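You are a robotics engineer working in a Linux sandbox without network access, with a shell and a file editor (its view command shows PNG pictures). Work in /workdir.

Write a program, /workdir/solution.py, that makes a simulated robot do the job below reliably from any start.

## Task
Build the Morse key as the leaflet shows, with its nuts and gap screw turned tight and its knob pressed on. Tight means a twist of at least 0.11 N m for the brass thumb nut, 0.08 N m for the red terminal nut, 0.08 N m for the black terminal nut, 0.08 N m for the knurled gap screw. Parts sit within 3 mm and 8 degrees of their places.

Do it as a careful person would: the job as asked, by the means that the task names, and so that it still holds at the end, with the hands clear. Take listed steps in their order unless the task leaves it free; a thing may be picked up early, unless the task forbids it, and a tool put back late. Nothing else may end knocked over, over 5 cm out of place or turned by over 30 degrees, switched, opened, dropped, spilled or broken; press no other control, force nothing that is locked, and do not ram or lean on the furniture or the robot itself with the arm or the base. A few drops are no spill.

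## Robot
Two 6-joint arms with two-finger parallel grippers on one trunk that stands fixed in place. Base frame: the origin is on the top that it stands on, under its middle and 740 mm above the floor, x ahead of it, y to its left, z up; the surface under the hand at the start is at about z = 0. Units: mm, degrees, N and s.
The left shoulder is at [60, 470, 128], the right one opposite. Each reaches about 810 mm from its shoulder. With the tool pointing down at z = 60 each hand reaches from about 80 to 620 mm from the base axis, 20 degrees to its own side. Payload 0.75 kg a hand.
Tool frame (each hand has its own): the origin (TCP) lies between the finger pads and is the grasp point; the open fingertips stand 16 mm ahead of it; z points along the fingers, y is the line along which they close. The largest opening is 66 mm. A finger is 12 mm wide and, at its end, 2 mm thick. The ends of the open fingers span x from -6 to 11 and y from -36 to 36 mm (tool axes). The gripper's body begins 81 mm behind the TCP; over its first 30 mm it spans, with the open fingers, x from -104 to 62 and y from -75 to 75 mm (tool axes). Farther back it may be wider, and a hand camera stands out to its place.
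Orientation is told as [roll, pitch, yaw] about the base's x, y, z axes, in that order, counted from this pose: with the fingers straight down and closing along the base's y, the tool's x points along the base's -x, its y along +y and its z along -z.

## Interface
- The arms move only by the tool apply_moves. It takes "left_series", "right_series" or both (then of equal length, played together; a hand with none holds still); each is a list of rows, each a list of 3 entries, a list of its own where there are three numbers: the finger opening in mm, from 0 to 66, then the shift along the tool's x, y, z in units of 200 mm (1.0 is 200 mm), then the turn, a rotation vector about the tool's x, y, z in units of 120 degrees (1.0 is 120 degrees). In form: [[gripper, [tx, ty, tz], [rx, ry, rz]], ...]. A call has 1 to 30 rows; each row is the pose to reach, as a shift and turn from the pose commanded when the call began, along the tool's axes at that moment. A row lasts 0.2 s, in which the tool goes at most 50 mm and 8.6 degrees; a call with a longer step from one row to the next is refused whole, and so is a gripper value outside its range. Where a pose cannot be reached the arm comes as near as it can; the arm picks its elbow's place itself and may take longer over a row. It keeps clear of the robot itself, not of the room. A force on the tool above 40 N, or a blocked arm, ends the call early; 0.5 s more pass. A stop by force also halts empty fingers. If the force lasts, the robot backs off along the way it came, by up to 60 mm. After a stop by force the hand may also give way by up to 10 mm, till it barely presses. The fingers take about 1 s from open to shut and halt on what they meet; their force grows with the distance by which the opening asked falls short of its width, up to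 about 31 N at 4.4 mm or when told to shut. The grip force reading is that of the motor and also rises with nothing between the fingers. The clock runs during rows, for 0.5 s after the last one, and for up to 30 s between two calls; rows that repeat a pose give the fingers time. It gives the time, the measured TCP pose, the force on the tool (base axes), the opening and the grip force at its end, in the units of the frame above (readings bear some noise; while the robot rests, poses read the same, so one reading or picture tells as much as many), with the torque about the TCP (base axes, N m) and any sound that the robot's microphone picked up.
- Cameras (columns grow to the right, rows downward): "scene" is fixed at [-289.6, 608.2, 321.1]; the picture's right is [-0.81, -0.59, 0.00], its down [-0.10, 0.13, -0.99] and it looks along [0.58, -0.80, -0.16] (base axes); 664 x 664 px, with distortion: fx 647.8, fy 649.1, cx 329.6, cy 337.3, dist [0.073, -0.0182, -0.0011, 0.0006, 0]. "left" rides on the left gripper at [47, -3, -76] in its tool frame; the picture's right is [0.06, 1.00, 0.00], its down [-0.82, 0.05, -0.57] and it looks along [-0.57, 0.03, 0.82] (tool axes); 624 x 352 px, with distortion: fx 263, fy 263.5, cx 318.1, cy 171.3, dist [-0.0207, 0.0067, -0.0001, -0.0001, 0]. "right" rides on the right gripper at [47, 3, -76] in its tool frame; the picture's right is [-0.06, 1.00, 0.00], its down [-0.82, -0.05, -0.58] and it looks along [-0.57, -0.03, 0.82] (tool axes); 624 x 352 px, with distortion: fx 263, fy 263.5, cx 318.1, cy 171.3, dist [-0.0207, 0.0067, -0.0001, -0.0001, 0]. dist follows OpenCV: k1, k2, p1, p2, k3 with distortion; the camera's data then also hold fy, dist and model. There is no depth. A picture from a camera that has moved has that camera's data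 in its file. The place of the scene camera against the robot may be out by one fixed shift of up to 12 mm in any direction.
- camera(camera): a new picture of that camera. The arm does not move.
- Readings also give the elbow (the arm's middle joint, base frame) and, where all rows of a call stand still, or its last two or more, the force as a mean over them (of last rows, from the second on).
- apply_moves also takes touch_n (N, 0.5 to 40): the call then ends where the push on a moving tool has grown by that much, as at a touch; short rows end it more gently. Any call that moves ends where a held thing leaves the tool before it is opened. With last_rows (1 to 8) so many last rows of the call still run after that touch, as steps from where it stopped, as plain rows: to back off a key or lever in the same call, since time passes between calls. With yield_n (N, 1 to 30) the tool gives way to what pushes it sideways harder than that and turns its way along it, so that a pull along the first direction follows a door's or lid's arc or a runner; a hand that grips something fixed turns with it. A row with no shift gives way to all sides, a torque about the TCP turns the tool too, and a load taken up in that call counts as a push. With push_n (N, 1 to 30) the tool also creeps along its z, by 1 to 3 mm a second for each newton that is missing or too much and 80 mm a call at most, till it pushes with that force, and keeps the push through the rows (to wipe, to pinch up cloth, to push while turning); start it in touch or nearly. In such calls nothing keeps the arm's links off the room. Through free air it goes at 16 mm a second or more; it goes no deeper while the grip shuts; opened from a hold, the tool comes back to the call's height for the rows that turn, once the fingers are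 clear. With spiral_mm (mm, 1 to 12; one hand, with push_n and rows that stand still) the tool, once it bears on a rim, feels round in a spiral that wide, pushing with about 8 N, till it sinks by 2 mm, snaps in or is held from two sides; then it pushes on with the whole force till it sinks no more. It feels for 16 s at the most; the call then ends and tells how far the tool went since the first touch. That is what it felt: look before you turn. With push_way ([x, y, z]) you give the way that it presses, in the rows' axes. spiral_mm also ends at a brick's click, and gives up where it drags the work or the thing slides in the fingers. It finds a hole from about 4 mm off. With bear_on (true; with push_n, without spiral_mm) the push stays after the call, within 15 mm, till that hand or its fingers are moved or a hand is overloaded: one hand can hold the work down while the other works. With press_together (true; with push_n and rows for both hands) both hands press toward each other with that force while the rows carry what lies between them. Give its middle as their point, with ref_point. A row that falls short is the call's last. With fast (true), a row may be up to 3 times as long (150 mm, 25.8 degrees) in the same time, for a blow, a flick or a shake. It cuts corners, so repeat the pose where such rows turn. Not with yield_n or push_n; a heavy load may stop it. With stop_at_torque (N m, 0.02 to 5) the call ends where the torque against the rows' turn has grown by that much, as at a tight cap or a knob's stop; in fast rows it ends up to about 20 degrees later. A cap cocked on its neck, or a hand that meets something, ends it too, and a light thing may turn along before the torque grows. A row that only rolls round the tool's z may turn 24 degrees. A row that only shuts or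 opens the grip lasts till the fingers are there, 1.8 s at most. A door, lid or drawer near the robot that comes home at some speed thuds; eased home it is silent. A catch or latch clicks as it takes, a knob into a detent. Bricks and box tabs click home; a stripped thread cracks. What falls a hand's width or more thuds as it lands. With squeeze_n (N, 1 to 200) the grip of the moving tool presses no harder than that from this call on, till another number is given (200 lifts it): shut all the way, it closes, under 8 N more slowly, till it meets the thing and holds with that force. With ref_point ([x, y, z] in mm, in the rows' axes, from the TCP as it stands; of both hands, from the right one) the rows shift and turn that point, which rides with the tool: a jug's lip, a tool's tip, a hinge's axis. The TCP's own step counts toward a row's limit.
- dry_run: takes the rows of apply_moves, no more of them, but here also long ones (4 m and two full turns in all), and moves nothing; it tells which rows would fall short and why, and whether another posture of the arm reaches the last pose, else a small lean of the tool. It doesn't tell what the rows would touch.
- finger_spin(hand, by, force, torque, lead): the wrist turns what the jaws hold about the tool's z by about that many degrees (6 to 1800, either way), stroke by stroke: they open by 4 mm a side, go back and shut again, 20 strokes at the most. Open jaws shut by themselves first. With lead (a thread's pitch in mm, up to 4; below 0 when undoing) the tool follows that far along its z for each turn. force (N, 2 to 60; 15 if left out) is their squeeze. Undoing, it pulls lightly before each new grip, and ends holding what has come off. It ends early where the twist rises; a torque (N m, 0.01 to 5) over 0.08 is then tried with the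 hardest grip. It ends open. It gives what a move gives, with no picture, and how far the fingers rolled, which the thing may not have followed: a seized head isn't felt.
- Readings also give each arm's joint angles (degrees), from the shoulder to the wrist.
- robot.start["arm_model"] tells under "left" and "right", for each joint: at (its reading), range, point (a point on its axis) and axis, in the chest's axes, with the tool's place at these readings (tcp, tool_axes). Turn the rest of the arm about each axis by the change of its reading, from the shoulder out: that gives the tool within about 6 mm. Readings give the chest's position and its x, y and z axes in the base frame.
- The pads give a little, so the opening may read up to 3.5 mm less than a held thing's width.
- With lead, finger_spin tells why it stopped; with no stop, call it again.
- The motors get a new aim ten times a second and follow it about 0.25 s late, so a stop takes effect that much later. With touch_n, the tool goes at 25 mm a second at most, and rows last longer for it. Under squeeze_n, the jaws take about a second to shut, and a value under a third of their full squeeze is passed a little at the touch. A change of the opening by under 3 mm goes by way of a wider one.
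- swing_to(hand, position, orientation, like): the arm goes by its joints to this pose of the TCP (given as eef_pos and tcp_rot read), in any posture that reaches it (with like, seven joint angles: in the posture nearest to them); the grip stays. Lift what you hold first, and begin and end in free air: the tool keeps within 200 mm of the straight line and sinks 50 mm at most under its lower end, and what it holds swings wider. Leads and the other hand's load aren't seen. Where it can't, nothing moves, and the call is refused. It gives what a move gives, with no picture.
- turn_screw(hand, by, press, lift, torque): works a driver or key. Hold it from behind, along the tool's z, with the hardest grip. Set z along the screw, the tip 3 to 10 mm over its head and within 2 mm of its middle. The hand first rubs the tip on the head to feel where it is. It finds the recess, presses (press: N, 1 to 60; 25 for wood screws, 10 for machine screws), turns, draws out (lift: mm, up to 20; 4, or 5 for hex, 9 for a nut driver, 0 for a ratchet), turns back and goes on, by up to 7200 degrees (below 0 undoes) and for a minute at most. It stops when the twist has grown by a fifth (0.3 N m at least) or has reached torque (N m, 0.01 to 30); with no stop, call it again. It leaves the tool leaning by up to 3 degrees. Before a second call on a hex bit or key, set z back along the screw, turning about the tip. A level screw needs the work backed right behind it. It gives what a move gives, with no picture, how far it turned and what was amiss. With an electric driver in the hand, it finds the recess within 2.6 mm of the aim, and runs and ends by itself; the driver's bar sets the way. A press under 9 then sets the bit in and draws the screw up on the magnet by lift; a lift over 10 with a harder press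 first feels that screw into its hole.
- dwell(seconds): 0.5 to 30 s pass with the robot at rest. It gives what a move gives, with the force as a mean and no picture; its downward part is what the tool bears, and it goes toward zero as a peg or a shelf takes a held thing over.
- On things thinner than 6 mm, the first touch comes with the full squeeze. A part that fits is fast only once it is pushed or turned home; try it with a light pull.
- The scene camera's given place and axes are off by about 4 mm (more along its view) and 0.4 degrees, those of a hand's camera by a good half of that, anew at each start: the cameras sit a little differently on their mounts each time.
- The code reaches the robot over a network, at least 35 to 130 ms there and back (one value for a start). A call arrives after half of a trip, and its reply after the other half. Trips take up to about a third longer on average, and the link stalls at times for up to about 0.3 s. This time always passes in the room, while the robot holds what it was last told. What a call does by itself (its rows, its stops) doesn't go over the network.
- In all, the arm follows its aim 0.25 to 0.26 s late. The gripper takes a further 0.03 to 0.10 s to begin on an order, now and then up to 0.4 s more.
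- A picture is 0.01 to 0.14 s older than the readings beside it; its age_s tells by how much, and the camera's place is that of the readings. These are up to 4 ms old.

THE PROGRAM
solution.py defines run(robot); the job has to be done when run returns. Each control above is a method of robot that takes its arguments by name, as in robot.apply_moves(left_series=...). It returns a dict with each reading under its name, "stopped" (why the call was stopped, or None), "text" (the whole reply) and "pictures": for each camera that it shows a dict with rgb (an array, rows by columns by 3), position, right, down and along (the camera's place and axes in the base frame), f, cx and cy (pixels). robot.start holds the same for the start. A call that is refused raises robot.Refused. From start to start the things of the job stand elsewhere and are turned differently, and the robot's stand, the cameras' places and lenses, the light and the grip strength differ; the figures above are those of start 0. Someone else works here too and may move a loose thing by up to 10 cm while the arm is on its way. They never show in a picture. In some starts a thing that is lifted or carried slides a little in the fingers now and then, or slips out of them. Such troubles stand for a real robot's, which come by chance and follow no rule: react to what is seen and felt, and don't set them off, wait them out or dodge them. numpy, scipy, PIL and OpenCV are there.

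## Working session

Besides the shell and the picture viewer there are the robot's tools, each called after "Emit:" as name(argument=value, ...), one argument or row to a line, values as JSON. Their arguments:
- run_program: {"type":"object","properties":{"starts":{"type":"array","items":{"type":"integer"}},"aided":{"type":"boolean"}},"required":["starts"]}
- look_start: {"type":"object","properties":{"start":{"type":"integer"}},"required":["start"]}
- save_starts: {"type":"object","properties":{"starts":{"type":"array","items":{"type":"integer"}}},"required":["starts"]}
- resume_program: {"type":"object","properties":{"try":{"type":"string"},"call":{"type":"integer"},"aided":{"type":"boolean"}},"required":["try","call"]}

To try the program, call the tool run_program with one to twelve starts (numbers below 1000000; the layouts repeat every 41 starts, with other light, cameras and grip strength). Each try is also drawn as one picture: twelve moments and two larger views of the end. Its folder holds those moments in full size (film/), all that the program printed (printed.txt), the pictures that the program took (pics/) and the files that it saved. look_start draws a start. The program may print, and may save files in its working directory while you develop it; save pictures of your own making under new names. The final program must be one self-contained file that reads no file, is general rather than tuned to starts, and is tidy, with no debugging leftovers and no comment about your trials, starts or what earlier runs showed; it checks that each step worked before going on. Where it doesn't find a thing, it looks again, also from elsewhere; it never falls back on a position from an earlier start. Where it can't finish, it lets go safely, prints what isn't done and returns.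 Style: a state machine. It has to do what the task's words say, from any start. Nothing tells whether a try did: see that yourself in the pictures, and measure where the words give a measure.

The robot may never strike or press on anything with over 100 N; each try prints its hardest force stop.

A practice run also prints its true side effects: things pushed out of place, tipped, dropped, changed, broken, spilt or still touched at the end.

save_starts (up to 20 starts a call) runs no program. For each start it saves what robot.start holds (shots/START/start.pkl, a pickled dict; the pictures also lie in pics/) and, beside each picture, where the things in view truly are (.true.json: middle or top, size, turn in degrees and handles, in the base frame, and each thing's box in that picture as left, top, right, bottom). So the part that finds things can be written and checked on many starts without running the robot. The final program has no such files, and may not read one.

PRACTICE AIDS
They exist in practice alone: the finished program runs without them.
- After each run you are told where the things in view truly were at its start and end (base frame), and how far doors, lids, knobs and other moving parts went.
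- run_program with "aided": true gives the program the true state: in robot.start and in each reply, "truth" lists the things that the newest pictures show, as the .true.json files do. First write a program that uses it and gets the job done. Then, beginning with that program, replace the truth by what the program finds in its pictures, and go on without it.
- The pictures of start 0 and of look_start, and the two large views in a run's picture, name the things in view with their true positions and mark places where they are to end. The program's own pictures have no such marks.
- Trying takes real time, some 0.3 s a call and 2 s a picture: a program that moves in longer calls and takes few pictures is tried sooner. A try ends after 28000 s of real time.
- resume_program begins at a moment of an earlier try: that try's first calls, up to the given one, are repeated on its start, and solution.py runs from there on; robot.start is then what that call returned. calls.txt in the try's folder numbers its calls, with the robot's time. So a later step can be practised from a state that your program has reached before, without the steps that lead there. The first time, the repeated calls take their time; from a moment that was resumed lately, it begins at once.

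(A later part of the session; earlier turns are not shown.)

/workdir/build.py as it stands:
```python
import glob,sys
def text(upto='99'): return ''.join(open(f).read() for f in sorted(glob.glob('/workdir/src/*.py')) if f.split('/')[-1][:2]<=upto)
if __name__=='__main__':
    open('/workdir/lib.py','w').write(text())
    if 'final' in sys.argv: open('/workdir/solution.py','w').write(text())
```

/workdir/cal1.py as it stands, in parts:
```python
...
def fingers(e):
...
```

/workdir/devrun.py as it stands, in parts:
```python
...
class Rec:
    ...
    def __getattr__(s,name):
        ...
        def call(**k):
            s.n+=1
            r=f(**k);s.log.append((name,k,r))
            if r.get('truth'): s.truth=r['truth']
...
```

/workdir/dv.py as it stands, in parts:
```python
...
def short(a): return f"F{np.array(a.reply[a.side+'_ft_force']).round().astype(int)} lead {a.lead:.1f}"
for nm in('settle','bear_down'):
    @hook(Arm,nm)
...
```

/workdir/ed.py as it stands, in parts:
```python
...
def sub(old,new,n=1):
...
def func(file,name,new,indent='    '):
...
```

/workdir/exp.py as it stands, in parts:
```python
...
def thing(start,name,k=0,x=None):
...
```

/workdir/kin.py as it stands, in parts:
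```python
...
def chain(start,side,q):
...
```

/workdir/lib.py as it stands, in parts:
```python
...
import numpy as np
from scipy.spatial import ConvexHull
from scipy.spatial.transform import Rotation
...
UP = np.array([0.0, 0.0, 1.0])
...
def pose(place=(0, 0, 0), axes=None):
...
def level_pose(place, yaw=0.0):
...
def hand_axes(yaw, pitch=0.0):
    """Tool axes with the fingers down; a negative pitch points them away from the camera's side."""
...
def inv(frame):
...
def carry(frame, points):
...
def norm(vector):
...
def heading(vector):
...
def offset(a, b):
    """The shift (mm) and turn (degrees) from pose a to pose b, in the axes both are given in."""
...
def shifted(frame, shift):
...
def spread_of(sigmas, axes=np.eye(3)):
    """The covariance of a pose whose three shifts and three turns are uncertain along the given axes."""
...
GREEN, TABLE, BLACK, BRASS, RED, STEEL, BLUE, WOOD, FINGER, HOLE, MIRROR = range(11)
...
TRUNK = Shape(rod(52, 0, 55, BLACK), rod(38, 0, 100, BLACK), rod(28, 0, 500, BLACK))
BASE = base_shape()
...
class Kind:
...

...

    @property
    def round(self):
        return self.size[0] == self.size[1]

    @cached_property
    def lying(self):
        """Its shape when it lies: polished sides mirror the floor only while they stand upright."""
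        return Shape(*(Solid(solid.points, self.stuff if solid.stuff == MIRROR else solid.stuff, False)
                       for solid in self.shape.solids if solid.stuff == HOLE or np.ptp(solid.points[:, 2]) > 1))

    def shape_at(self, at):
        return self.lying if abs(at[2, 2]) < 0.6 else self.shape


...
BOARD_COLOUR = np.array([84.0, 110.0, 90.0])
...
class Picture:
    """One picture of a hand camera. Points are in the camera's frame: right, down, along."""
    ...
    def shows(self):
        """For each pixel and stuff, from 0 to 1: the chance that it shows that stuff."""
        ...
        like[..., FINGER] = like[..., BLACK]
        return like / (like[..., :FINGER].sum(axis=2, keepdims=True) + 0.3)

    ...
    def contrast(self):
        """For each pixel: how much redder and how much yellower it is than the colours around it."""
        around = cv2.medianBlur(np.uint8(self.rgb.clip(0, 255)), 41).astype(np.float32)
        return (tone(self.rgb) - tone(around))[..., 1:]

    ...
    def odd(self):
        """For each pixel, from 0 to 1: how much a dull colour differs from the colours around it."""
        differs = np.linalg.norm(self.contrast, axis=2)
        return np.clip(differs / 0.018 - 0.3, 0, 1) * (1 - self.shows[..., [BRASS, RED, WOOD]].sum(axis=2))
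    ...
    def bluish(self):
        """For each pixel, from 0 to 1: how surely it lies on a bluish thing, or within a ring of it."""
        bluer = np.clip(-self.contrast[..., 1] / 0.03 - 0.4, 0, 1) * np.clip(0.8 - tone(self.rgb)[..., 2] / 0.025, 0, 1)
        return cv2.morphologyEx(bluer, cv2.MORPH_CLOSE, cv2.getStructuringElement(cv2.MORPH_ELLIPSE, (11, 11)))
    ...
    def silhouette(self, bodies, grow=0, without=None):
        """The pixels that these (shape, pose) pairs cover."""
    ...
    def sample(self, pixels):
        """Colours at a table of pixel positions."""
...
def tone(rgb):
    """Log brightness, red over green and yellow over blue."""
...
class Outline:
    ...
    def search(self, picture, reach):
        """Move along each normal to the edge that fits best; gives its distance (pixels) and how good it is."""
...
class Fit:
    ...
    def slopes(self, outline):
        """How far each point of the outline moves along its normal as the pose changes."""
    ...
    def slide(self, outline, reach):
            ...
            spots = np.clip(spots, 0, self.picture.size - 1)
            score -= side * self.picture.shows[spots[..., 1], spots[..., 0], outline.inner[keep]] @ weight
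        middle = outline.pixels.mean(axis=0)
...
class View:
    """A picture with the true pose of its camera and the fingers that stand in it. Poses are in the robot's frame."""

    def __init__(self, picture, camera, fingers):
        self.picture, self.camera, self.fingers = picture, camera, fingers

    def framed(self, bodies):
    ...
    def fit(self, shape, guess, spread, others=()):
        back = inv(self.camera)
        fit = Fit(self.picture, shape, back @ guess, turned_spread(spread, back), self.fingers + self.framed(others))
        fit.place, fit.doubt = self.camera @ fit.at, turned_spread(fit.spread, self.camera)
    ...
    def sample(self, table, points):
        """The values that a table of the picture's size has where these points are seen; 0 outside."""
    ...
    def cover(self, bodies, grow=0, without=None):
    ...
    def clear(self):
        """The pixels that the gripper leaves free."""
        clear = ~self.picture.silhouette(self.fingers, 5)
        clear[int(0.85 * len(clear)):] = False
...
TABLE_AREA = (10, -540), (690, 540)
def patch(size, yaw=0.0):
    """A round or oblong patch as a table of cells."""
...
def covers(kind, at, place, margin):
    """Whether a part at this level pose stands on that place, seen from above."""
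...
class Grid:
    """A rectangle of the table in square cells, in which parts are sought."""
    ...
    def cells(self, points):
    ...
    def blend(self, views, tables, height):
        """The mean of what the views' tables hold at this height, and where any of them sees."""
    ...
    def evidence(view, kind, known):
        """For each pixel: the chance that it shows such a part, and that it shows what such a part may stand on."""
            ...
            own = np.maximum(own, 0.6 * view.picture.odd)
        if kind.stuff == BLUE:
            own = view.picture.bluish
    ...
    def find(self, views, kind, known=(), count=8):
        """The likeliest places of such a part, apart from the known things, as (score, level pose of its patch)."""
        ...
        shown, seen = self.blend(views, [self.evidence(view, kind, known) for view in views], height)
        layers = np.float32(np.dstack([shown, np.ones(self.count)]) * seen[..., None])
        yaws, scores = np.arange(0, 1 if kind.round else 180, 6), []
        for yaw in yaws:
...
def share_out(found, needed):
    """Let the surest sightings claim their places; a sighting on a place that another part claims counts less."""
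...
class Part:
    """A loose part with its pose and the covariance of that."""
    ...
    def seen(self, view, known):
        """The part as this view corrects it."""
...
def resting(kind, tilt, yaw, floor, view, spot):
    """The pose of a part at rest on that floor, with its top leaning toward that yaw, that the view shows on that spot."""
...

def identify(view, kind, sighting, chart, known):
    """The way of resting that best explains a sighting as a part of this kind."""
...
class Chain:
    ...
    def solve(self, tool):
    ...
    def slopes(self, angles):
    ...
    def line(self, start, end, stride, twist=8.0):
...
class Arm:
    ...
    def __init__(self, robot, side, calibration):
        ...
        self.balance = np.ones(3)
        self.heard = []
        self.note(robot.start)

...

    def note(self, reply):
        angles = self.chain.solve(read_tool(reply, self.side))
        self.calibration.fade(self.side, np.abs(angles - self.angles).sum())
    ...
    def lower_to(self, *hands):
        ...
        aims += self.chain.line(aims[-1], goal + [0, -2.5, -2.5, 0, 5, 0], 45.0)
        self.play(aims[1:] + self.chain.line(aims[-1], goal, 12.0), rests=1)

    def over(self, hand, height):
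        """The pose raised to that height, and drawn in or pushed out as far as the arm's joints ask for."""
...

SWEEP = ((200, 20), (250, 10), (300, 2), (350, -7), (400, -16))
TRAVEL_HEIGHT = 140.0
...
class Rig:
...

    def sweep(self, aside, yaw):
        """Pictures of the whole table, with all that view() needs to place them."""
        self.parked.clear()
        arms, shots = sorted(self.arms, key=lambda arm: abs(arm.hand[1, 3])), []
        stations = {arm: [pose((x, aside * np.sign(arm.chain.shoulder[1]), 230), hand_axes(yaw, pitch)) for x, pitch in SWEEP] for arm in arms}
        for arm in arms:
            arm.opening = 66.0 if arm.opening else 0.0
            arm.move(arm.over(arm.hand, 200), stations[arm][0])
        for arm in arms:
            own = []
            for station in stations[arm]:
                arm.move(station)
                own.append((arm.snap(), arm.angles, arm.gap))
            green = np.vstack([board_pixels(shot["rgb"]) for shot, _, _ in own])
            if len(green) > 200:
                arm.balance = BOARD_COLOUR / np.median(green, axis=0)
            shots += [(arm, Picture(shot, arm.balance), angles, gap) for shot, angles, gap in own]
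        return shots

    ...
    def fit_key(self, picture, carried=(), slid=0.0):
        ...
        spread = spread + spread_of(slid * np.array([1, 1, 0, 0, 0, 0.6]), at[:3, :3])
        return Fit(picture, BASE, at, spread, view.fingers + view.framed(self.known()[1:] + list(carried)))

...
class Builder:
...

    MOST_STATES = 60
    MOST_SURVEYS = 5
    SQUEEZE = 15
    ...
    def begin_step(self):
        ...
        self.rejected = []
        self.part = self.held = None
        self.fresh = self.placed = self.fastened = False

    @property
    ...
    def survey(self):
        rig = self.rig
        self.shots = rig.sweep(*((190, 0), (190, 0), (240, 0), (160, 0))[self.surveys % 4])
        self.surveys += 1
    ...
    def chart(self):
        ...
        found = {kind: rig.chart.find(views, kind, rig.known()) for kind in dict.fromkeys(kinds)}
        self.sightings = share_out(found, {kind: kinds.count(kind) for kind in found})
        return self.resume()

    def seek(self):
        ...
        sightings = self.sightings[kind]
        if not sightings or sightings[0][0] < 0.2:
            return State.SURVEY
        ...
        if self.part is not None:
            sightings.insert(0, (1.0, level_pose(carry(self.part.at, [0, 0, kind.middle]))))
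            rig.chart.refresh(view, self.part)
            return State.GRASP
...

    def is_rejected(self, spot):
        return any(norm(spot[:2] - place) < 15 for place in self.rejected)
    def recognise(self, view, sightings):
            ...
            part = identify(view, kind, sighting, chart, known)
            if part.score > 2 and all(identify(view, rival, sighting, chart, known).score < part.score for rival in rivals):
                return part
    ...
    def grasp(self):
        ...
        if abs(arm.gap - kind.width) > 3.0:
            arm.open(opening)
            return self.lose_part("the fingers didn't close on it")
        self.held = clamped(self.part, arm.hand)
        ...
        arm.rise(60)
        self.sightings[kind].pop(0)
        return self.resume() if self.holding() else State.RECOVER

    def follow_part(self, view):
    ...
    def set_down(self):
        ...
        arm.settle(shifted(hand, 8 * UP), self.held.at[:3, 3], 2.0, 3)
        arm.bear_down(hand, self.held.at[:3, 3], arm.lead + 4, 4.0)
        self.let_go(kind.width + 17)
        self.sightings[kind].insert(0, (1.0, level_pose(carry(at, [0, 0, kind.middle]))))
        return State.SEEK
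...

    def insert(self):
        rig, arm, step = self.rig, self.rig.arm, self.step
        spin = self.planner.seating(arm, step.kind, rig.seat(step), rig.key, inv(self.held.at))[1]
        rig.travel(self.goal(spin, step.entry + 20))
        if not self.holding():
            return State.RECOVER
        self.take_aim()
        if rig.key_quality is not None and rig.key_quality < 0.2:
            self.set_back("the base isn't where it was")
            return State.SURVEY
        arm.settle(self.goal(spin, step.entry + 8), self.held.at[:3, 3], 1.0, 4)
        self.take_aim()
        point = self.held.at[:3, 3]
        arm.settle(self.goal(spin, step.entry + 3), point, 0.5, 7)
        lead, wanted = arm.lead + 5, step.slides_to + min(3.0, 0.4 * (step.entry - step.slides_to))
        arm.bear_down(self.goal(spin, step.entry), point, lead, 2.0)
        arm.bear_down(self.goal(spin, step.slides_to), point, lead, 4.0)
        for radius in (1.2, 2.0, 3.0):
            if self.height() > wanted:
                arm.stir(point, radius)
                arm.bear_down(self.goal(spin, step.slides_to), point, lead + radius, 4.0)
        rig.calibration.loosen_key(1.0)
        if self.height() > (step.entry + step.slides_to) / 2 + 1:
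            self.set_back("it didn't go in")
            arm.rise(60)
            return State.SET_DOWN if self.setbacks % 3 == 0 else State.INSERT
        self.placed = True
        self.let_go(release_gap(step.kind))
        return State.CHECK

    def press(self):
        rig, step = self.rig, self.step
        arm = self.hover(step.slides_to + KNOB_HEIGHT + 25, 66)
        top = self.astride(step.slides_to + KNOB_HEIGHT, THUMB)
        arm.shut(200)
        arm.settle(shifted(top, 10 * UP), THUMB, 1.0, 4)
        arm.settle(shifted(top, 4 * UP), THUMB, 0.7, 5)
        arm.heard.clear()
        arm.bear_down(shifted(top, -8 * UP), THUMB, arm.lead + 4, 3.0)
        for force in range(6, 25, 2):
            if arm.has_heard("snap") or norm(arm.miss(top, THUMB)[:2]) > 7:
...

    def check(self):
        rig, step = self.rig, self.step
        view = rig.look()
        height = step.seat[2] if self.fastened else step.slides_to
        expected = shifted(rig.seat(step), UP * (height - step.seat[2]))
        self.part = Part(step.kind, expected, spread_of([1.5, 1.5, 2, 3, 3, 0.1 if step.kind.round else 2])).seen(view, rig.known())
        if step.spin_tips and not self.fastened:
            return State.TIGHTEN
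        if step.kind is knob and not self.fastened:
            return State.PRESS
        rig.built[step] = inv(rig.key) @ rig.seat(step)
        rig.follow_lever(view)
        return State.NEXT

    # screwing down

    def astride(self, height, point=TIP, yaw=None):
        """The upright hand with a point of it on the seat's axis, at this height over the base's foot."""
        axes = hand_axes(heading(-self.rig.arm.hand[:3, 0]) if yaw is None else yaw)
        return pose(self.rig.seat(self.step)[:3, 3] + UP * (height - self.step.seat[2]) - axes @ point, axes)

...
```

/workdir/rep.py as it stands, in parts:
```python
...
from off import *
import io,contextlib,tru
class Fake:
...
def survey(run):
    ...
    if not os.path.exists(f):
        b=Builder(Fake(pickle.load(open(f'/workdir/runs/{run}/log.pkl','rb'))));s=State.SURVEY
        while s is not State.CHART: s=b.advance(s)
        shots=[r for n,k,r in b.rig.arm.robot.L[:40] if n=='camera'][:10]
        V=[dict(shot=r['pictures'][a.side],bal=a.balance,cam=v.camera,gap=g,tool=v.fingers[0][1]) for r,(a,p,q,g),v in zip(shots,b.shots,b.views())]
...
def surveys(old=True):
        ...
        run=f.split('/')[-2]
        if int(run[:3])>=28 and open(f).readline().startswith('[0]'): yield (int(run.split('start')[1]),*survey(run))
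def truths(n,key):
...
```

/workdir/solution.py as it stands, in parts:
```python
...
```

View /workdir/pics/a.png

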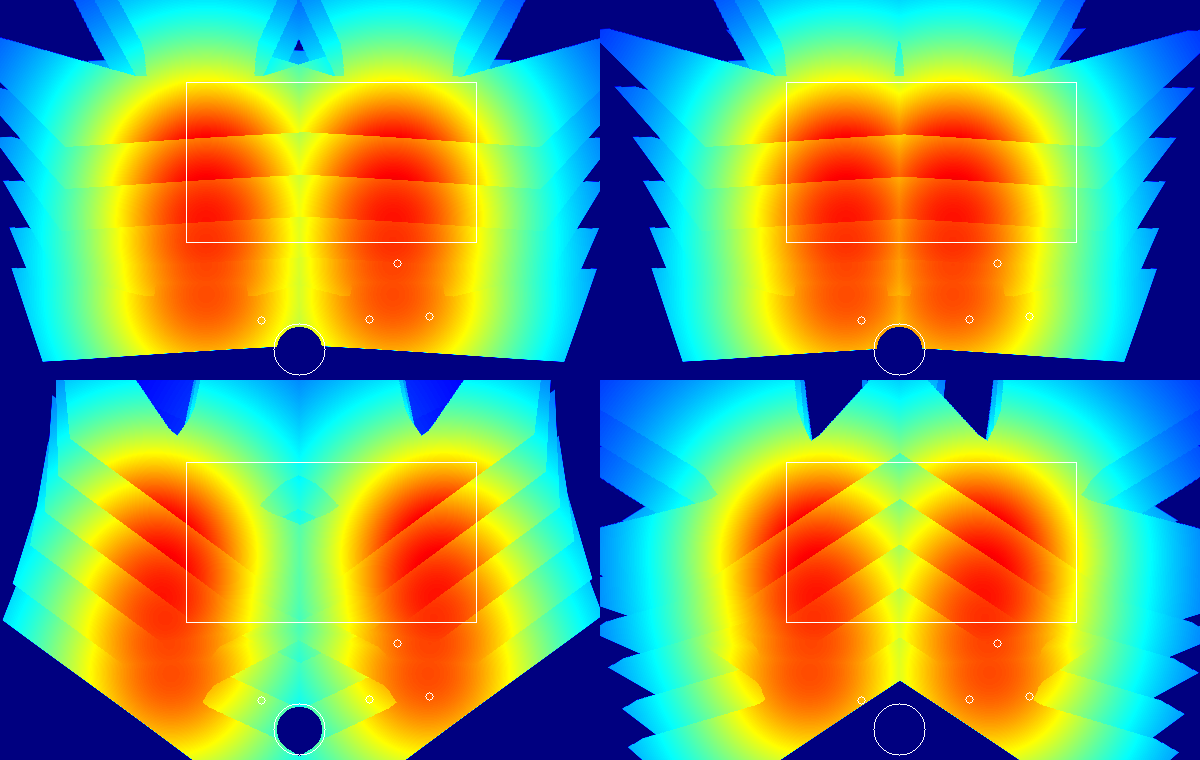

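```bash
cd /workdir; export OMP_NUM_THREADS=1 OPENBLAS_NUM_THREADS=1; cp -r src /tmp/src_029; cat > e.py <<'E'
from ed import *
sub("from scipy.spatial import ConvexHull","from scipy.optimize import lsq_linear\nfrom scipy.spatial import ConvexHull")
# ---- arm
sub("        self.heard = []\n        self.note(robot.start)","        self.heard, self.drags = [], []\n        self.note(robot.start)")
sub('''    def note(self, reply):
        angles = self.chain''','''    @property
    def pressing(self):
        """How hard the hand bears down on something: the upward force beyond the friction of a free descent."""
        return self.reply[self.side + "_ft_force"][2] - (np.median(self.drags) if self.drags else 0)

    def note(self, reply):
        angles = self.chain''')
sub("        self.play(aims[1:] + self.chain.line(aims[-1], goal, 12.0), rests=1)\n","        self.play(aims[1:] + self.chain.line(aims[-1], goal, 12.0), rests=1)\n        self.drags.append(self.reply[self.side + \"_ft_force\"][2])\n")
func('45','trim','''
    def step(self, change):
        self.play(self.chain.line(self.aim, self.aim + change, 5.0))

    def trim(self, hand, point, sink):
        """Sink by so much and bring a point of the hand over its goal. Shoulder and elbow stick if they turn back, so they don't."""
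        turning = offset(self.hand, hand)[3:]
        turning[:2] *= 1 - 1.2 / max(norm(turning[:2]), 1.2)
        wanted = np.concatenate([0.9 * self.miss(hand, point)[:2], [-sink], 0.9 * turning])
        weights, least = np.array([1, 1, 1, 0.3, 0.3, 1]), [-np.inf, 0, 0, -np.inf, -np.inf, -np.inf]
        self.step(lsq_linear(self.slopes(point) * weights[:, None], wanted * weights, (least, np.inf), "bvls").x)
''')
func('45','settle','''
    def settle(self, hand, point, within, tries):
        """Come down on a pose from above, till the point is within that distance of its goal, seen from above."""
        for _ in range(tries):
            miss = self.miss(hand, point)
            sink = max(0.0, -0.75 * miss[2] - 0.2) if self.pressing < 3.5 else 0.0
            if norm(miss[:2]) < within and sink < 0.6:
                break
            self.trim(hand, point, sink)
        self.lag = self.aim - self.angles
''')
func('45','bear_down','''
    def bear_down(self, hand, point, force, stride):
        """Sink till the point is a little below its goal or presses with that force. The wrist gives way to what guides it."""
        farthest = self.lead + 16
        for _ in range(20):
            left = 2.0 - self.miss(hand, point)[2]
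            if left < 0.5 or self.pressing > force or self.lead > farthest:
                return
            unloaded = self.calibration.hand(self.side, np.concatenate([self.angles[:3], (self.aim - self.lag)[3:]]))
            aside = np.concatenate([carry(hand, point) - carry(unloaded, point), offset(unloaded, hand)[3:]])
            self.step(self.by_wrist(point, aside) + np.linalg.solve(self.slopes(point), [0, 0, -min(stride, left + 1), 0, 0, 0]))
''')
# ---- sight
sub("        return like / (like[..., :FINGER].sum(axis=2, keepdims=True) + 0.3)","        return np.float16(like / (like[..., :FINGER].sum(axis=2, keepdims=True) + 0.3))")
sub('''how much redder and how much yellower it is than the colours around it."""''','''how much brighter, redder and yellower it is than the colours around it."""''')
sub("        return (tone(self.rgb) - tone(around))[..., 1:]","        return np.float16(tone(self.rgb) - tone(around))")
sub("differs = np.linalg.norm(self.contrast, axis=2)","differs = np.linalg.norm(np.float32(self.contrast[..., 1:]), axis=2)")
sub("np.clip(-self.contrast[..., 1] / 0.03 - 0.4, 0, 1)","np.clip(-self.contrast[..., 2] / 0.03 - 0.4, 0, 1)")
sub('''    @cached_property
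    def bluish''','''    @cached_property
    def glare(self):
        """For each pixel, from 0 to 1: how much it outshines the colours around it, as polished metal can."""
        return np.clip(self.contrast[..., 0] / 0.1 - 0.6, 0, 1) * (self.rgb.min(axis=2) > 150)

    @cached_property
    def bluish''')
sub("score -= side * self.picture.shows[spots[..., 1], spots[..., 0], outline.inner[keep]] @ weight","score -= side * (self.picture.shows[spots[..., 1], spots[..., 0], outline.inner[keep]] @ weight)")
sub('''        if kind.stuff == BLUE:''','''        if kind.stuff in (BRASS, STEEL):
            own = np.maximum(own, 0.7 * view.picture.glare)
        if kind.stuff == BLUE:''')
sub('''        layers = np.float32(np.dstack([shown, np.ones(self.count)]) * seen[..., None])
''','''        if kind.round:
            stripes = (np.uint8(patch((kind.size[0] + 26, 1), yaw) > 0.2) for yaw in range(0, 180, 10))
            shown[..., 0] -= np.max([cv2.morphologyEx(shown[..., 0], cv2.MORPH_OPEN, stripe) for stripe in stripes], axis=0)
        layers = np.float32(np.dstack([shown, np.ones(self.count)]) * seen[..., None])
''')
sub('''and the fingers that stand in it. Poses''','''and the pieces of the robot that stand in it. Poses''')
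sub('''    def __init__(self, picture, camera, fingers):
        self.picture, self.camera, self.fingers = picture, camera, fingers''','''    def __init__(self, picture, camera, fingers):
        self.picture, self.camera = picture, camera
        self.own = fingers + self.framed([(TRUNK, np.eye(4))])''')
sub("self.fingers + self.framed(others))","self.own + self.framed(others))")
sub('''"""The pixels that the gripper leaves free."""
        clear = ~self.picture.silhouette(self.fingers, 5)''','''"""The pixels that the robot leaves free."""
        clear = ~self.picture.silhouette(self.own, 5)''')
sub("view.fingers + view.framed(","view.own + view.framed(")
# ---- sweep
sub("SWEEP = ((200, 20), (250, 10), (300, 2), (350, -7), (400, -16))","SWEEP = ((125, 22), (190, 18), (250, 10), (300, 2), (350, -7), (400, -16))      # x and pitch of each station\nLANES = ((190, 0), (115, 0), (290, 25), (190, -30))                            # distance from the middle, and yaw toward it")
func('60','sweep','''
    def sweep(self, aside, yaw):
        """Pictures of the whole table, with all that view() needs to place them."""
        shots, working = [], self.arm
        for arm in sorted(self.arms, key=lambda arm: (arm is working and self.chart is not None, -abs(arm.hand[1, 3]))):
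            side, own = np.sign(arm.chain.shoulder[1]), []
            self.use(arm)
            arm.opening = 66.0 if arm.opening else 0.0
            for x, pitch in SWEEP:
                station = pose((x, side * aside, 230), hand_axes(-side * yaw, pitch))
                arm.move(arm.over(arm.hand, 200), station)
                own.append((arm.snap(), arm.angles, arm.gap))
            green = np.vstack([board_pixels(shot["rgb"]) for shot, _, _ in own])
            if len(green) > 200:
                arm.balance = BOARD_COLOUR / np.median(green, axis=0)
            shots += [(arm, Picture(shot, arm.balance), angles, gap) for shot, angles, gap in own]
        return shots
''')
sub("rig.sweep(*((190, 0), (190, 0), (240, 0), (160, 0))[self.surveys % 4])","rig.sweep(*LANES[self.surveys % len(LANES)])")
sub("        self.sightings = share_out(found, {kind: kinds.count(kind) for kind in found})\n","        self.sightings = share_out(found, {kind: kinds.count(kind) for kind in found})\n        self.shots = []\n")
# ---- machine
sub("arm.bear_down(hand, self.held.at[:3, 3], arm.lead + 4, 4.0)","arm.bear_down(hand, self.held.at[:3, 3], 2.5, 4.0)")
sub("arm.bear_down(shifted(top, -8 * UP), THUMB, arm.lead + 4, 3.0)","arm.bear_down(shifted(top, -8 * UP), THUMB, 3.0, 3.0)")
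func('70','insert','''
    def insert(self):
        rig, arm, step = self.rig, self.rig.arm, self.step
        spin = self.planner.seating(arm, step.kind, rig.seat(step), rig.key, inv(self.held.at))[1]
        rig.travel(self.goal(spin, step.entry + 20))
        if not self.holding():
            return State.RECOVER
        self.take_aim()
        if rig.key_quality is not None and rig.key_quality < 0.2:
            self.set_back("the base isn't where it was")
            return State.SURVEY
        for _ in range(2):
            miss = offset(arm.hand, self.goal(spin, step.entry + 20))
            if norm(miss[:2]) > 9 or miss[2] > 12 or norm(miss[3:5]) > 3:
                arm.lower_to(self.goal(spin, step.entry + 20))
                self.take_aim()
        arm.settle(self.goal(spin, step.entry + 8), self.held.at[:3, 3], 1.0, 4)
        self.take_aim()
        if not self.slide_on(spin):
            self.set_back("it didn't go in")
            arm.push(-2)
            arm.rise(60)
            return State.SET_DOWN if self.setbacks % 3 == 0 else State.INSERT
        self.placed = True
        self.let_go(release_gap(step.kind))
        return State.CHECK

    def slide_on(self, spin):
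        """Lower the held part on its pin or into its ring, stirring it where it sticks; tells whether it went in."""
        arm, step, point = self.rig.arm, self.step, self.held.at[:3, 3]
        depth, home = step.entry - step.slides_to, self.goal(spin, step.slides_to)
        arm.settle(self.goal(spin, step.entry + 3), point, 0.5, 7)
        arm.bear_down(self.goal(spin, step.entry), point, 3.0, 2.0)
        arm.bear_down(home, point, 3.0, 3.0)
        for radius in (1.5, 2.3, 3.2):
            if self.height() > step.slides_to + min(3.0, 0.4 * depth):
                arm.stir(point, radius)
                arm.bear_down(home, point, 2.5 + radius / 2, 3.0)
        self.rig.calibration.loosen_key(1.0)
        return self.height() < step.entry - min(4.0, 0.55 * depth) and norm(arm.miss(home, point)[:2]) < 4
''')
E
python3 e.py && python3 build.py && grep -n "fingers\b" rep.py off.py dv.py | cut -c1-120; cat t7.py
```

```text
rep.py:17:        V=[dict(shot=r['pictures'][a.side],bal=a.balance,cam=v.camera,gap=g,tool=v.fingers[0][1]) for r,(a,p,q
from rep import *
import sys
ims=[];lab=[]
for n,V,key in surveys():
    V=[view(v) for v in V];c=[c for k,c in truths(n,key) if k is spring][0]
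    F=Grid(*TABLE_AREA).find(V,spring,[(BASE,key)]);print(n,c.round(),[(round(s,2),'*' if norm((a[:3,3]-c)[:2])<15 else a[:2,3].astype(int).tolist()) for s,a in F[:4]])
    vs=sorted((v for v in V if v.sample(v.clear,c[None,None])[0,0]>.5),key=lambda v:norm(v.camera[:3,3]-c))[:1]
    for v in vs: ims.append(crop(v.picture,v.camera,c,30,110));lab.append(n)
viz.sheet(ims,7,labels=lab)
```

```bash
cd /workdir; export OMP_NUM_THREADS=1 OPENBLAS_NUM_THREADS=1; cat > e.py <<'E'
from ed import *
func('38','identify','''
def floor_under(view, kind, spot, chart, key):
    """The height of what a part that is seen on this spot rests on, and the doubt in that."""
    ray, top = spot - view.camera[:3, 3], key[2, 3] + PLATE.points[:, 2].max()
    if kind.round and covers(plate, key, spot + ray * (top + kind.level - spot[2]) / ray[2], -4):
        return top, 2
    inside = chart.inside[chart.cells(spot)]
    if abs(inside) < 7:
        return BOARD_TOP / 2 + 0.8 * kind.stand, 4
    return BOARD_TOP * (inside > 0) + 0.8 * kind.stand, 4 if kind.stand else 1


def identify(view, kind, sighting, chart, known):
    """The way of resting that best explains a sighting as a part of this kind. The key's base is the first known thing."""
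    spot, parts = sighting[:3, 3], []
    floor, unsure = floor_under(view, kind, spot, chart, known[0][1])
    for tilt in kind.tilts:
        lying = 0 < tilt < 135
        yaws = range(0, 360, 30) if lying else [0] if kind.round else heading(sighting[:3, 0]) + np.arange(0, kind.period, 180)
        shift, turning = (2, 12 if lying else 0.1) if kind.round else (4, 4)
        for yaw in yaws:
            at = resting(kind, tilt, yaw, floor, view, spot)
            part = Part(kind, at, spread_of([shift, shift, unsure, 1, 1, turning])).seen(view, known)
            part.score -= 0 if tilt == 0 else 2 if lying else 6
            parts.append(part)
    return max(parts, key=lambda part: part.score)
''',indent='')
sub("    MOST_STATES = 60\n    MOST_SURVEYS = 5","    MOST_STATES = 90\n    MOST_SURVEYS = 6")
sub("sightings[0][0] < 0.2:","sightings[0][0] < 0.25 - 0.04 * self.surveys:")
sub("            sightings.insert(0, (1.0, level_pose(carry(self.part.at, [0, 0, kind.middle]))))\n            rig.chart.refresh","            self.expect_at(self.part.middle)\n            rig.chart.refresh")
sub("        self.sightings[kind].insert(0, (1.0, level_pose(carry(at, [0, 0, kind.middle]))))","        self.expect_at(carry(at, [0, 0, kind.middle]))")
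sub('''    @property
    def bottom(self):''','''    @property
    def middle(self):
        return carry(self.at, [0, 0, self.kind.middle])

    @property
    def bottom(self):''')
sub('''    def is_rejected(self, spot):''','''    def expect_at(self, place):
        self.sightings[self.step.kind].insert(0, (1.0, level_pose(place)))

    def is_rejected(self, spot):''')
sub("if part.score > 2 and all(","if part.score > 4 - min(self.surveys, 4) and all(")
sub('''            arm.open(opening)
            return self.lose_part("the fingers didn't close on it")''','''            if arm.gap < 2:
                self.rejected.append(self.part.middle[:2])
            arm.open(opening)
            return self.lose_part("the fingers didn't close on it")''')
sub('''        arm.rise(60)
        self.sightings[kind].pop(0)
''','''        self.sightings[kind].pop(0)
        arm.rise(60)
''')
sub('''                self.held = None
                self.sightings[self.step.kind] = []
''','''                self.held, self.fresh = None, False
                self.expect_at(np.append(arm.hand[:2, 3], BOARD_TOP))
''')
func('70','check','''
    def check(self):
        rig, step = self.rig, self.step
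        expected = shifted(rig.seat(step), UP * (0 if self.fastened else step.slides_to - step.seat[2]))
        self.part = self.seen_near(expected)
        for aside in (70, -70):
            if self.part.score < 2 and not self.fastened:
                self.hover(step.entry + 60, 66, aside)
                self.part = self.seen_near(expected)
        askew = norm((self.part.at - expected)[:2, 3]) > 4 or self.part.at[2, 3] > max(step.entry - 2, expected[2, 3] + 5) + rig.key[2, 3]
        if not self.fastened and (self.part.score < 2 or askew or self.part.tilt > 14):
            self.set_back("it didn't stay in its place")
            self.placed = self.fresh = False
            self.expect_at(self.part.middle)
            return State.SEEK if self.part.score < 2 else State.GRASP
        if not self.fastened and (step.spin_tips or step.kind is knob):
            return State.TIGHTEN if step.spin_tips else State.PRESS
        rig.built[step] = inv(rig.key) @ rig.seat(step)
        return State.NEXT
''')
E
echo
```

```text
(no output)
```

```bash
cd /workdir; cat > ck.py <<'E'
import re,glob,sys,collections
D=collections.defaultdict(list)
for f in sorted(sum((glob.glob(f'runs/{p}*/log.txt') for p in sys.argv[1:]),[])):
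    L=open(f).read().split('\n');prev=''
    for i,l in enumerate(L):
        m=re.match(r'\[\d+\] t=\d+ (.*): ([A-Z_]+)$',l)
        if not m: continue
        if m[2]=='CHECK':
            s=next((x for x in L[i+1:i+4] if ' seen s' in x),None)
            if s:
                k=re.search(r'seen s(-?\d+) q(\S+).* tilt (\d+) key \[([^\]]*)\]',s)
                if k: D[m[1]+('' if prev=='INSERT' else ' '+prev[:3])].append(f'{k[1]}:z{float(k[4].split()[2]):.0f}'+(f't{k[3]}' if int(k[3])>3 else ''))
        prev=m[2]
for k,v in D.items(): print(k,' '.join(v[:int(__import__('os').environ.get('N',12))]))
E
python3 ck.py 029
```

```text
coil spring 11:z21 14:z21 11:z23 14:z22 10:z23 19:z22 16:z23 18:z22 13:z22 11:z22 9:z22 14:z22
contact stud 14:z23 3:z23 17:z22 15:z23 11:z23 16:z23 13:z24 15:z23
lever 46:z38 41:z37t4 45:z38 52:z37 50:z37 61:z37 51:z37
bridge 70:z49t4 47:z47 44:z48 73:z46 64:z47 41:z47
brass thumb nut 12:z60 12:z59 8:z59 19:z59 11:z60 18:z59 16:z59 14:z59 7:z60 0:z58
brass thumb nut TIG 8:z53 13:z54 10:z53 18:z53 13:z53 10:z53 9:z54 16:z54 8:z54 -6:z59 -5:z60 -7:z60
gap screw 10:z36 14:z37 19:z37
gap screw TIG 28:z29 28:z30 28:z30
finger disc 43:z46 45:z46 46:z46
knob 26:z53 20:z50 32:z54
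knob PRE 28:z52 33:z50 25:z52
black terminal nut 13:z32 14:z32
black terminal nut TIG 7:z28 7:z27
red terminal nut 15:z33
red terminal nut TIG 12:z28
```

```bash
cd /workdir; export OMP_NUM_THREADS=1 OPENBLAS_NUM_THREADS=1; python3 - <<'E'
t=open('e.py').read();t=t[:t.index("func('70','check'")]
t+='''
func('70','check',"""
    def seen_seated(self):
        \\"\\"\\"The part as a new look shows it near its seat, and its offset from where it should now be.\\"\\"\\"
        rig, step = self.rig, self.step
        view = rig.look()
        rig.follow_lever(view)
        expected = shifted(rig.seat(step), UP * (0 if self.fastened else step.slides_to - step.seat[2]))
        doubt = spread_of([1.5, 1.5, 2, 3, 3, 0.1 if step.kind.round else 2])
        near, far = (Part(step.kind, expected, scale * doubt).seen(view, rig.known()) for scale in (1, 9))
        part = far if far.score > max(near.score, 2) + 6 else near
        return part, offset(expected, part.at)

    def check(self):
        rig, step = self.rig, self.step
        self.part, miss = self.seen_seated()
        for aside in (70, -70):
            if self.part.score < 2:
                self.hover(step.entry + 60, 66, aside)
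                self.part, miss = self.seen_seated()
        absent = self.part.score < 2
        if self.fastened:
            if step.spin_tips and not absent and miss[2] > 3.2 and self.setbacks < 3:
                self.set_back("it isn't all the way down")
                self.fastened = False
                return State.TIGHTEN
        elif absent or norm(miss[:2]) > 4 or miss[2] > max(3.5, 0.6 * (step.entry - step.slides_to)) or self.part.tilt > 14:
            self.set_back("it didn't stay in its place")
            self.placed = self.fresh = False
            self.expect_at(self.part.middle)
            return State.SEEK if absent else State.GRASP
        elif step.slides_to > step.seat[2]:
            return State.TIGHTEN if step.spin_tips else State.PRESS
        rig.built[step] = inv(rig.key) @ (self.part.at if step.kind is lever else rig.seat(step))
        return State.NEXT
""")
sub("def hover(self, height, opening):","def hover(self, height, opening, aside=0):")
sub("yaw=heading(rig.key[:3, 3] - place)), 0), opening)","yaw=heading(rig.key[:3, 3] - place) + aside), 0), opening)")
sub("""def short(a): return f"F{np.array(a.reply[a.side+'_ft_force']).round().astype(int)} lead {a.lead:.1f}\\"""","""def short(a): return f"P{a.pressing:.0f} lead {a.lead:.0f} tilt {norm(offset(a.hand,G.get('goal',a.hand))[3:5]):.1f}\\"""")
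sub("        n=G['rec'].n;old(s,hand,point,*a);","        G['goal']=hand;n=G['rec'].n;old(s,hand,point,*a);")
sub("if state is State.SEEK and b.states<4 and b.shots and not b.rig.built: log(","if state is State.SEEK and trail[-1]=='cha ': log(")
'''
open('e.py','w').write(t)
t=open('devrun.py').read()
t=t.replace("r=f(**k);s.log.append((name,k,r))","r=f(**k);s.log.append((name,k,dict(r,pictures={c:{a:b for a,b in p.items() if a!='rgb'} for c,p in r['pictures'].items()}) if r.get('pictures') else r))")
t+='''
def load_log(run):
    import cv2
    L=pickle.load(open(f'/workdir/runs/{run}/log.pkl','rb'))
    for n,(nm,k,r) in enumerate(L[:60]):
        for c,p in (r.get('pictures') or {}).items():
            if 'rgb' not in p: p['rgb']=cv2.imread(f'/workdir/runs/{run}/pics/{n:03d}_{c}.png')[...,::-1].copy()
    return L
'''
open('devrun.py','w').write(t)
t=open('rep.py').read()
t=t.replace("pickle.load(open(f'/workdir/runs/{run}/log.pkl','rb'))","load_log(run)").replace("import io,","from devrun import load_log\nimport io,").replace("v.fingers[0][1]","v.own[0][1]").replace("L[:40] if n=='camera'][:10]","L[:50] if n=='camera'][:12]")
open('rep.py','w').write(t)
E
for r in 41 43 51 57 67; do python3 - <<E
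import sys;sys.path.insert(0,'/tmp')
import glob,types
m=types.ModuleType('lib');exec(''.join(open(f).read() for f in sorted(glob.glob('/tmp/src_029/*.py'))).replace('self.picture, self.camera, self.fingers = picture, camera, fingers','self.picture, self.camera, self.fingers = picture, camera, fingers;self.own=fingers'),m.__dict__) if not sys.modules.setdefault('lib',m) is None else 0
import rep;rep.survey('029_start$r')
E
done; python3 e.py && python3 build.py && cat > t7.py <<'E'
"survey scores: true part vs best false one, per kind"
from rep import *
import sys,collections
from multiprocessing import Pool
def one(a):
    n,V,key=a;V=[view(v) for v in V];T=truths(n,key);o={}
    for K in (spring,stud,thumb_nut,gap_screw,knob,black_nut,red_nut,disc):
        F=Grid(*TABLE_AREA).find(V,K,[(BASE,key)]);C=[c for k,c in T if k is K]
        tr=min(max([s for s,a in F if norm((a[:3,3]-c)[:2])<15],default=0) for c in C)
        fa=[(s,a) for s,a in F if all(norm((a[:3,3]-c)[:2])>max(20,k.size[0]/2+5) for k,c in T)]
        o[K.name.split()[0][:3]+K.name.split()[-1][:2]]=f'{tr*100:3.0f}/{fa[0][0]*100 if fa else 0:2.0f}'
    return n,o
S=[s for s in surveys(len(sys.argv)<2) if len(sys.argv)<2 or s[0] in eval(sys.argv[1])]
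for i,(n,o) in enumerate(Pool(2).imap(one,S)):
    if not i: print('  ',*[f'{k:6s}' for k in o])
    print(f'{n:2d}',*o.values(),flush=True)
E
rm -f runs/029_start{42,44,54,59,63,78}/log.txt.bak; sed -i "s/if int(run\[:3\])>=28 and open/if int(run[:3])>=28 and os.path.exists(f[:-3]+'pkl') and open/" rep.py; time python3 t7.py
```

```text
   coisp  const  branu  gapsc  knokn  blanu  rednu  findi 
 0  64/28   0/35  47/22  58/34  65/15  68/31  56/ 0  90/ 0
 1  72/35  56/34  61/30   0/37  56/17  75/16  71/ 0  90/ 0
 3  76/32  64/30  53/21  89/37  57/ 0  84/17  78/13  92/ 0
 6  69/46  60/31  80/28  90/36  68/15  67/22  64/ 0  90/ 0
13  70/33   0/30  79/24  66/35  71/12  77/19  64/23  92/ 0
14  59/37  79/29  61/28  86/35  65/20  80/20  87/ 0  91/ 0
18  69/37  62/31  79/23  83/37  33/14  86/14  91/ 0  92/ 0
26  78/30  73/32  69/17  72/37  81/14  63/20  74/ 0  92/ 0
36  69/33  73/35  83/27  52/33  68/13  83/19  90/ 0  89/ 0
37  61/37  74/32  84/38  81/29  64/23  66/17  91/ 0  90/15multiprocessing.pool.RemoteTraceback: 
"""
Traceback (most recent call last):
  File "/workdir/t7.py", line 9, in one
    tr=min(max([s for s,a in F if norm((a[:3,3]-c)[:2])<15],default=0) for c in C)
ValueError: min() iterable argument is empty
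"""

The above exception was the direct cause of the following exception:

Traceback (most recent call last):
  File "/workdir/t7.py", line 14, in <module>
    for i,(n,o) in enumerate(Pool(2).imap(one,S)):
                   ~~~~~~~~~^^^^^^^^^^^^^^^^^^^^^
ValueError: min() iterable argument is empty

real	0m28.232s
user	0m54.116s
sys	0m0.945s
```

```bash
cd /workdir; export OMP_NUM_THREADS=1 OPENBLAS_NUM_THREADS=1; sed -i 's/tr=min(max(\[s for s,a in F if norm((a\[:3,3\]-c)\[:2\])<15\],default=0) for c in C)/tr=min((max([s for s,a in F if norm((a[:3,3]-c)[:2])<15],default=0) for c in C),default=-.01)/' t7.py; python3 t7.py "[15,38,41,43,51,52,57,67]"; cat > t.py <<'E'
from rep import *
ims=[];lab=[]
for n,V,key in surveys():
    for m,K in ((0,stud),(41,stud),(43,stud),(1,gap_screw),(13,stud),(18,knob)):
        if n==m:
            c=[c for k,c in truths(n,key) if k is K][0];print(n,c.round());W=[view(v) for v in V]
            vs=sorted((v for v in W if v.sample(v.clear,c[None,None])[0,0]>.5),key=lambda v:norm(v.camera[:3,3]-c))[:2]
            for v in vs:
                P=v.picture;ims.append(crop(P,v.camera,c,45,180));ev=Grid.evidence(v,K,[(BASE,key)]);P.rgb=np.float32(np.dstack([ev[...,0],ev[...,1],ev[...,0]])*255);ims.append(crop(P,v.camera,c,45,180));lab+=[n,n]
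viz.sheet(ims,8,labels=lab)
E
python3 t.py
```

```text
   coisp  const  branu  gapsc  knokn  blanu  rednu  findi 
15  48/31  67/30  76/18  56/27  62/ 0  71/16  88/15  89/ 0
38  34/86  -1/84  35/30  56/71  78/15  76/20  60/15  75/ 0
41  63/33  30/37  51/24  58/34  63/ 0  70/17  58/13  89/ 0
43  78/27  26/31  79/21  75/37  80/ 0  71/15   0/ 0  91/ 0
51  69/27  78/30   0/21  96/34  74/21  84/15  91/ 0  92/ 0
52  50/25  40/30  46/30  86/34  80/14  57/17  69/ 0  91/ 0
57  92/33  82/29  78/19  79/35  75/13   0/20  78/ 0  91/15
67  80/31  65/33  47/16  64/35  77/21  61/15  77/ 0  90/13
0 [217.  -4.  16.]
1 [ 219. -134.   25.]
13 [548. -70.   6.]
18 [ 407. -433.   12.]
41 [219.  -7.  16.]
43 [526. -55.  16.]
```

View /workdir/pics/a.png

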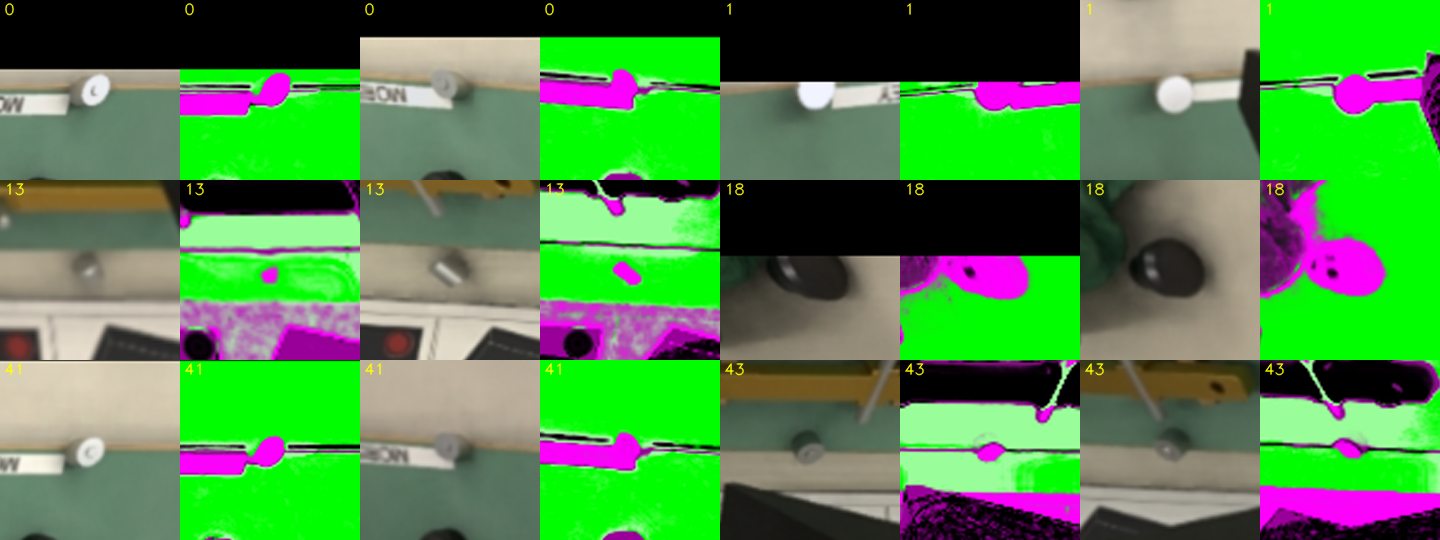

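```bash
cd /workdir; export OMP_NUM_THREADS=1 OPENBLAS_NUM_THREADS=1; cat > e.py <<'E'
from ed import *
sub('''        if kind.round:
            stripes = (np.uint8(patch((kind.size[0] + 26, 1), yaw) > 0.2) for yaw in range(0, 180, 10))
            shown[..., 0] -= np.max([cv2.morphologyEx(shown[..., 0], cv2.MORPH_OPEN, stripe) for stripe in stripes], axis=0)
''','')
E
python3 e.py; python3 build.py; cat > t.py <<'E'
from rep import *
import lib,sys
from multiprocessing import Pool
EL=lambda n:cv2.getStructuringElement(cv2.MORPH_ELLIPSE,(n,n))
def hat(P,n):
    t=cv2.GaussianBlur(tone(P.rgb),(0,0),1.0);a=cv2.morphologyEx(cv2.morphologyEx(t,cv2.MORPH_OPEN,EL(n)),cv2.MORPH_CLOSE,EL(n));b=cv2.morphologyEx(cv2.morphologyEx(t,cv2.MORPH_CLOSE,EL(n)),cv2.MORPH_OPEN,EL(n))
    return t-np.clip(t,np.minimum(a,b),np.maximum(a,b)),t-(a+b)/2
def dull(P): return 1-P.shows[...,[BRASS,RED,WOOD]].sum(axis=2)
def o0(P): return np.clip(np.linalg.norm(np.float32(P.contrast[...,1:]),axis=2)/.018-.3,0,1)*dull(P)
def o1(P): return np.clip(np.linalg.norm(np.float32(P.contrast)*[.07,1,1],axis=2)/.018-.3,0,1)*dull(P)
def o2(P): return np.clip(np.linalg.norm(hat(P,21)[0]*[.07,1,1],axis=2)/.014-.3,0,1)*dull(P)
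def o3(P): return np.clip(np.linalg.norm(hat(P,21)[1]*[.07,1,1],axis=2)/.014-.4,0,1)*dull(P)
def o4(P): return np.clip(np.linalg.norm(hat(P,21)[1]*[.12,1,1],axis=2)/.014-.5,0,1)*dull(P)*(1-P.shows[...,BLACK]*(P.rgb.sum(2)<170))
def one(a):
    n,V,key=a;V=[view(v) for v in V];T=truths(n,key);o=f'{n:2d}'
    for f in (o0,o1,o2,o3,o4):
        for v in V: v.picture.odd=np.float32(f(v.picture))
        o+=' |'
        for K in (stud,gap_screw):
            F=Grid(*TABLE_AREA).find(V,K,[(BASE,key)],20);C=[c for k,c in T if k is K]
            r=[(i,s) for i,(s,a) in enumerate(F) if C and norm((a[:3,3]-C[0])[:2])<13];fa=[a for s,a in F[:r[0][0] if r else 20] if all(norm((a[:3,3]-c)[:2])>max(20,k.size[0]/2+5) for k,c in T)]
            o+=f' {r[0][1]*100:2.0f}#{len(fa)}' if r else '  -  '
    return o
for o in Pool(2).imap(one,[s for s in surveys() if s[0] in (0,1,13,14,15,36,41,43,52,67)]): print(o,flush=True)
E
time python3 t.py
```

```text
 0 | 44#0 73#0 | 37#1 53#0 | 39#4 74#0 | 36#5 59#0 | 32#7 58#0
 1 | 68#0 49#0 | 57#0 38#1 | 62#0 40#0 | 59#0 39#1 | 55#0 33#3
13 |  -   63#0 |  -   47#0 |  -   76#0 |  -   46#0 |  -   41#0
14 | 78#0 91#0 | 55#0 80#0 | 60#0 84#0 | 55#0 82#0 | 49#0 80#0
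36 | 72#0 52#0 | 54#0 40#0 | 85#0 67#0 | 58#0 52#0 | 47#0 46#0
15 | 68#0 57#0 | 53#0 45#0 | 55#0 45#0 | 53#0 46#0 | 52#0 42#0
41 | 56#0 74#0 | 45#0 51#0 | 52#0 75#0 | 49#0 57#0 | 44#0 55#0
43 |  -   79#0 |  -   56#0 | 30#12 72#0 |  -   62#0 |  -   54#0
52 | 39#1 86#0 | 29#5 66#0 | 35#6 72#0 | 30#8 67#0 | 28#11 64#0
67 | 65#0 65#0 | 51#0 59#0 | 54#0 69#0 | 50#0 67#0 | 45#0 62#0
real	0m41.386s
user	1m19.213s
sys	0m1.279s
```

```bash
cd /workdir; export OMP_NUM_THREADS=1 OPENBLAS_NUM_THREADS=1; cat > t.py <<'E'
from rep import *
import lib,sys
from multiprocessing import Pool
def doh(P,s):
    t=cv2.GaussianBlur(tone(P.rgb)[...,0],(0,0),s);xx,yy,xy=(cv2.Sobel(t,-1,a,b,ksize=3)*s*s/4 for a,b in((2,0),(0,2),(1,1)))
    return np.sqrt((xx*yy-xy*xy).clip(0))
def one(a):
    n,V,key=a;V=[view(v) for v in V];T=truths(n,key);o=f'{n:2d}';G=Grid(*TABLE_AREA)
    for s in (3,4,5):
        tb=[np.dstack([doh(v.picture,s)*(1-cv2.GaussianBlur(np.float32(v.picture.shows[...,[BRASS,RED,WOOD]].sum(2)),(0,0),s))*~v.cover([(BASE,key)],4),Grid.evidence(v,stud,[(BASE,key)])[...,1]]) for v in V]
        sh,seen=G.blend(V,tb,13);k=patch((45,45))-np.pad(patch((25,25)),(patch((45,45)).shape[0]-patch((25,25)).shape[0])//2);far=cv2.filter2D(sh[...,1],-1,k/k.sum())
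        sc=sh[...,0]*np.clip(2.5*far-.75,0,1)*seen;C=[c for k,c in T if k is stud][0];F=[]
        if s==4: cv2.imwrite(f'/tmp/d{n}.png',np.uint8((sc*2500).clip(0,255))[::-1,::-1])
        for i in range(40):
            c=np.unravel_index(sc.argmax(),sc.shape);F.append((sc[c],G.places[c]));sc[np.linalg.norm(G.places-G.places[c],axis=2)<15]=0
        r=[(i,s) for i,(s,a) in enumerate(F) if norm(a-C[:2])<13];fa=[(s,a) for s,a in F if all(norm(a-c[:2])>max(20,k.size[0]/2+5) for k,c in T)]
        o+=(f' | {r[0][1]*1000:3.0f}#{sum(s>r[0][1] for s,a in fa)}' if r else ' |   -  ')+f' f{fa[0][0]*1000:3.0f}'
    return o
for o in Pool(2).imap(one,[s for s in surveys() if s[0] in (0,1,13,14,15,36,41,43,52,67)]): print(o,flush=True)
cv2.imwrite('pics/a.png',np.hstack([cv2.imread(f'/tmp/d{n}.png') for n in (13,43)]))
E
time python3 t.py
```

```text
 0 | 155#0 f140 | 170#0 f169 | 174#1 f198
 1 |  77#11 f146 |  72#18 f141 |  80#10 f147
13 |   -   f159 |   -   f162 |   -   f166
14 | 159#0 f147 | 138#1 f144 |  95#9 f134
36 | 152#0 f126 | 187#0 f174 | 168#1 f195
15 | 119#5 f156 | 122#4 f170 | 109#6 f160
41 | 126#5 f146 | 143#1 f179 | 142#1 f213
43 | 112#5 f153 | 116#6 f189 | 106#7 f177
52 | 142#2 f185 | 167#1 f175 | 167#0 f160
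67 |  95#7 f136 | 101#6 f140 |  81#11 f153
real	0m16.715s
user	0m31.556s
sys	0m0.643s
```

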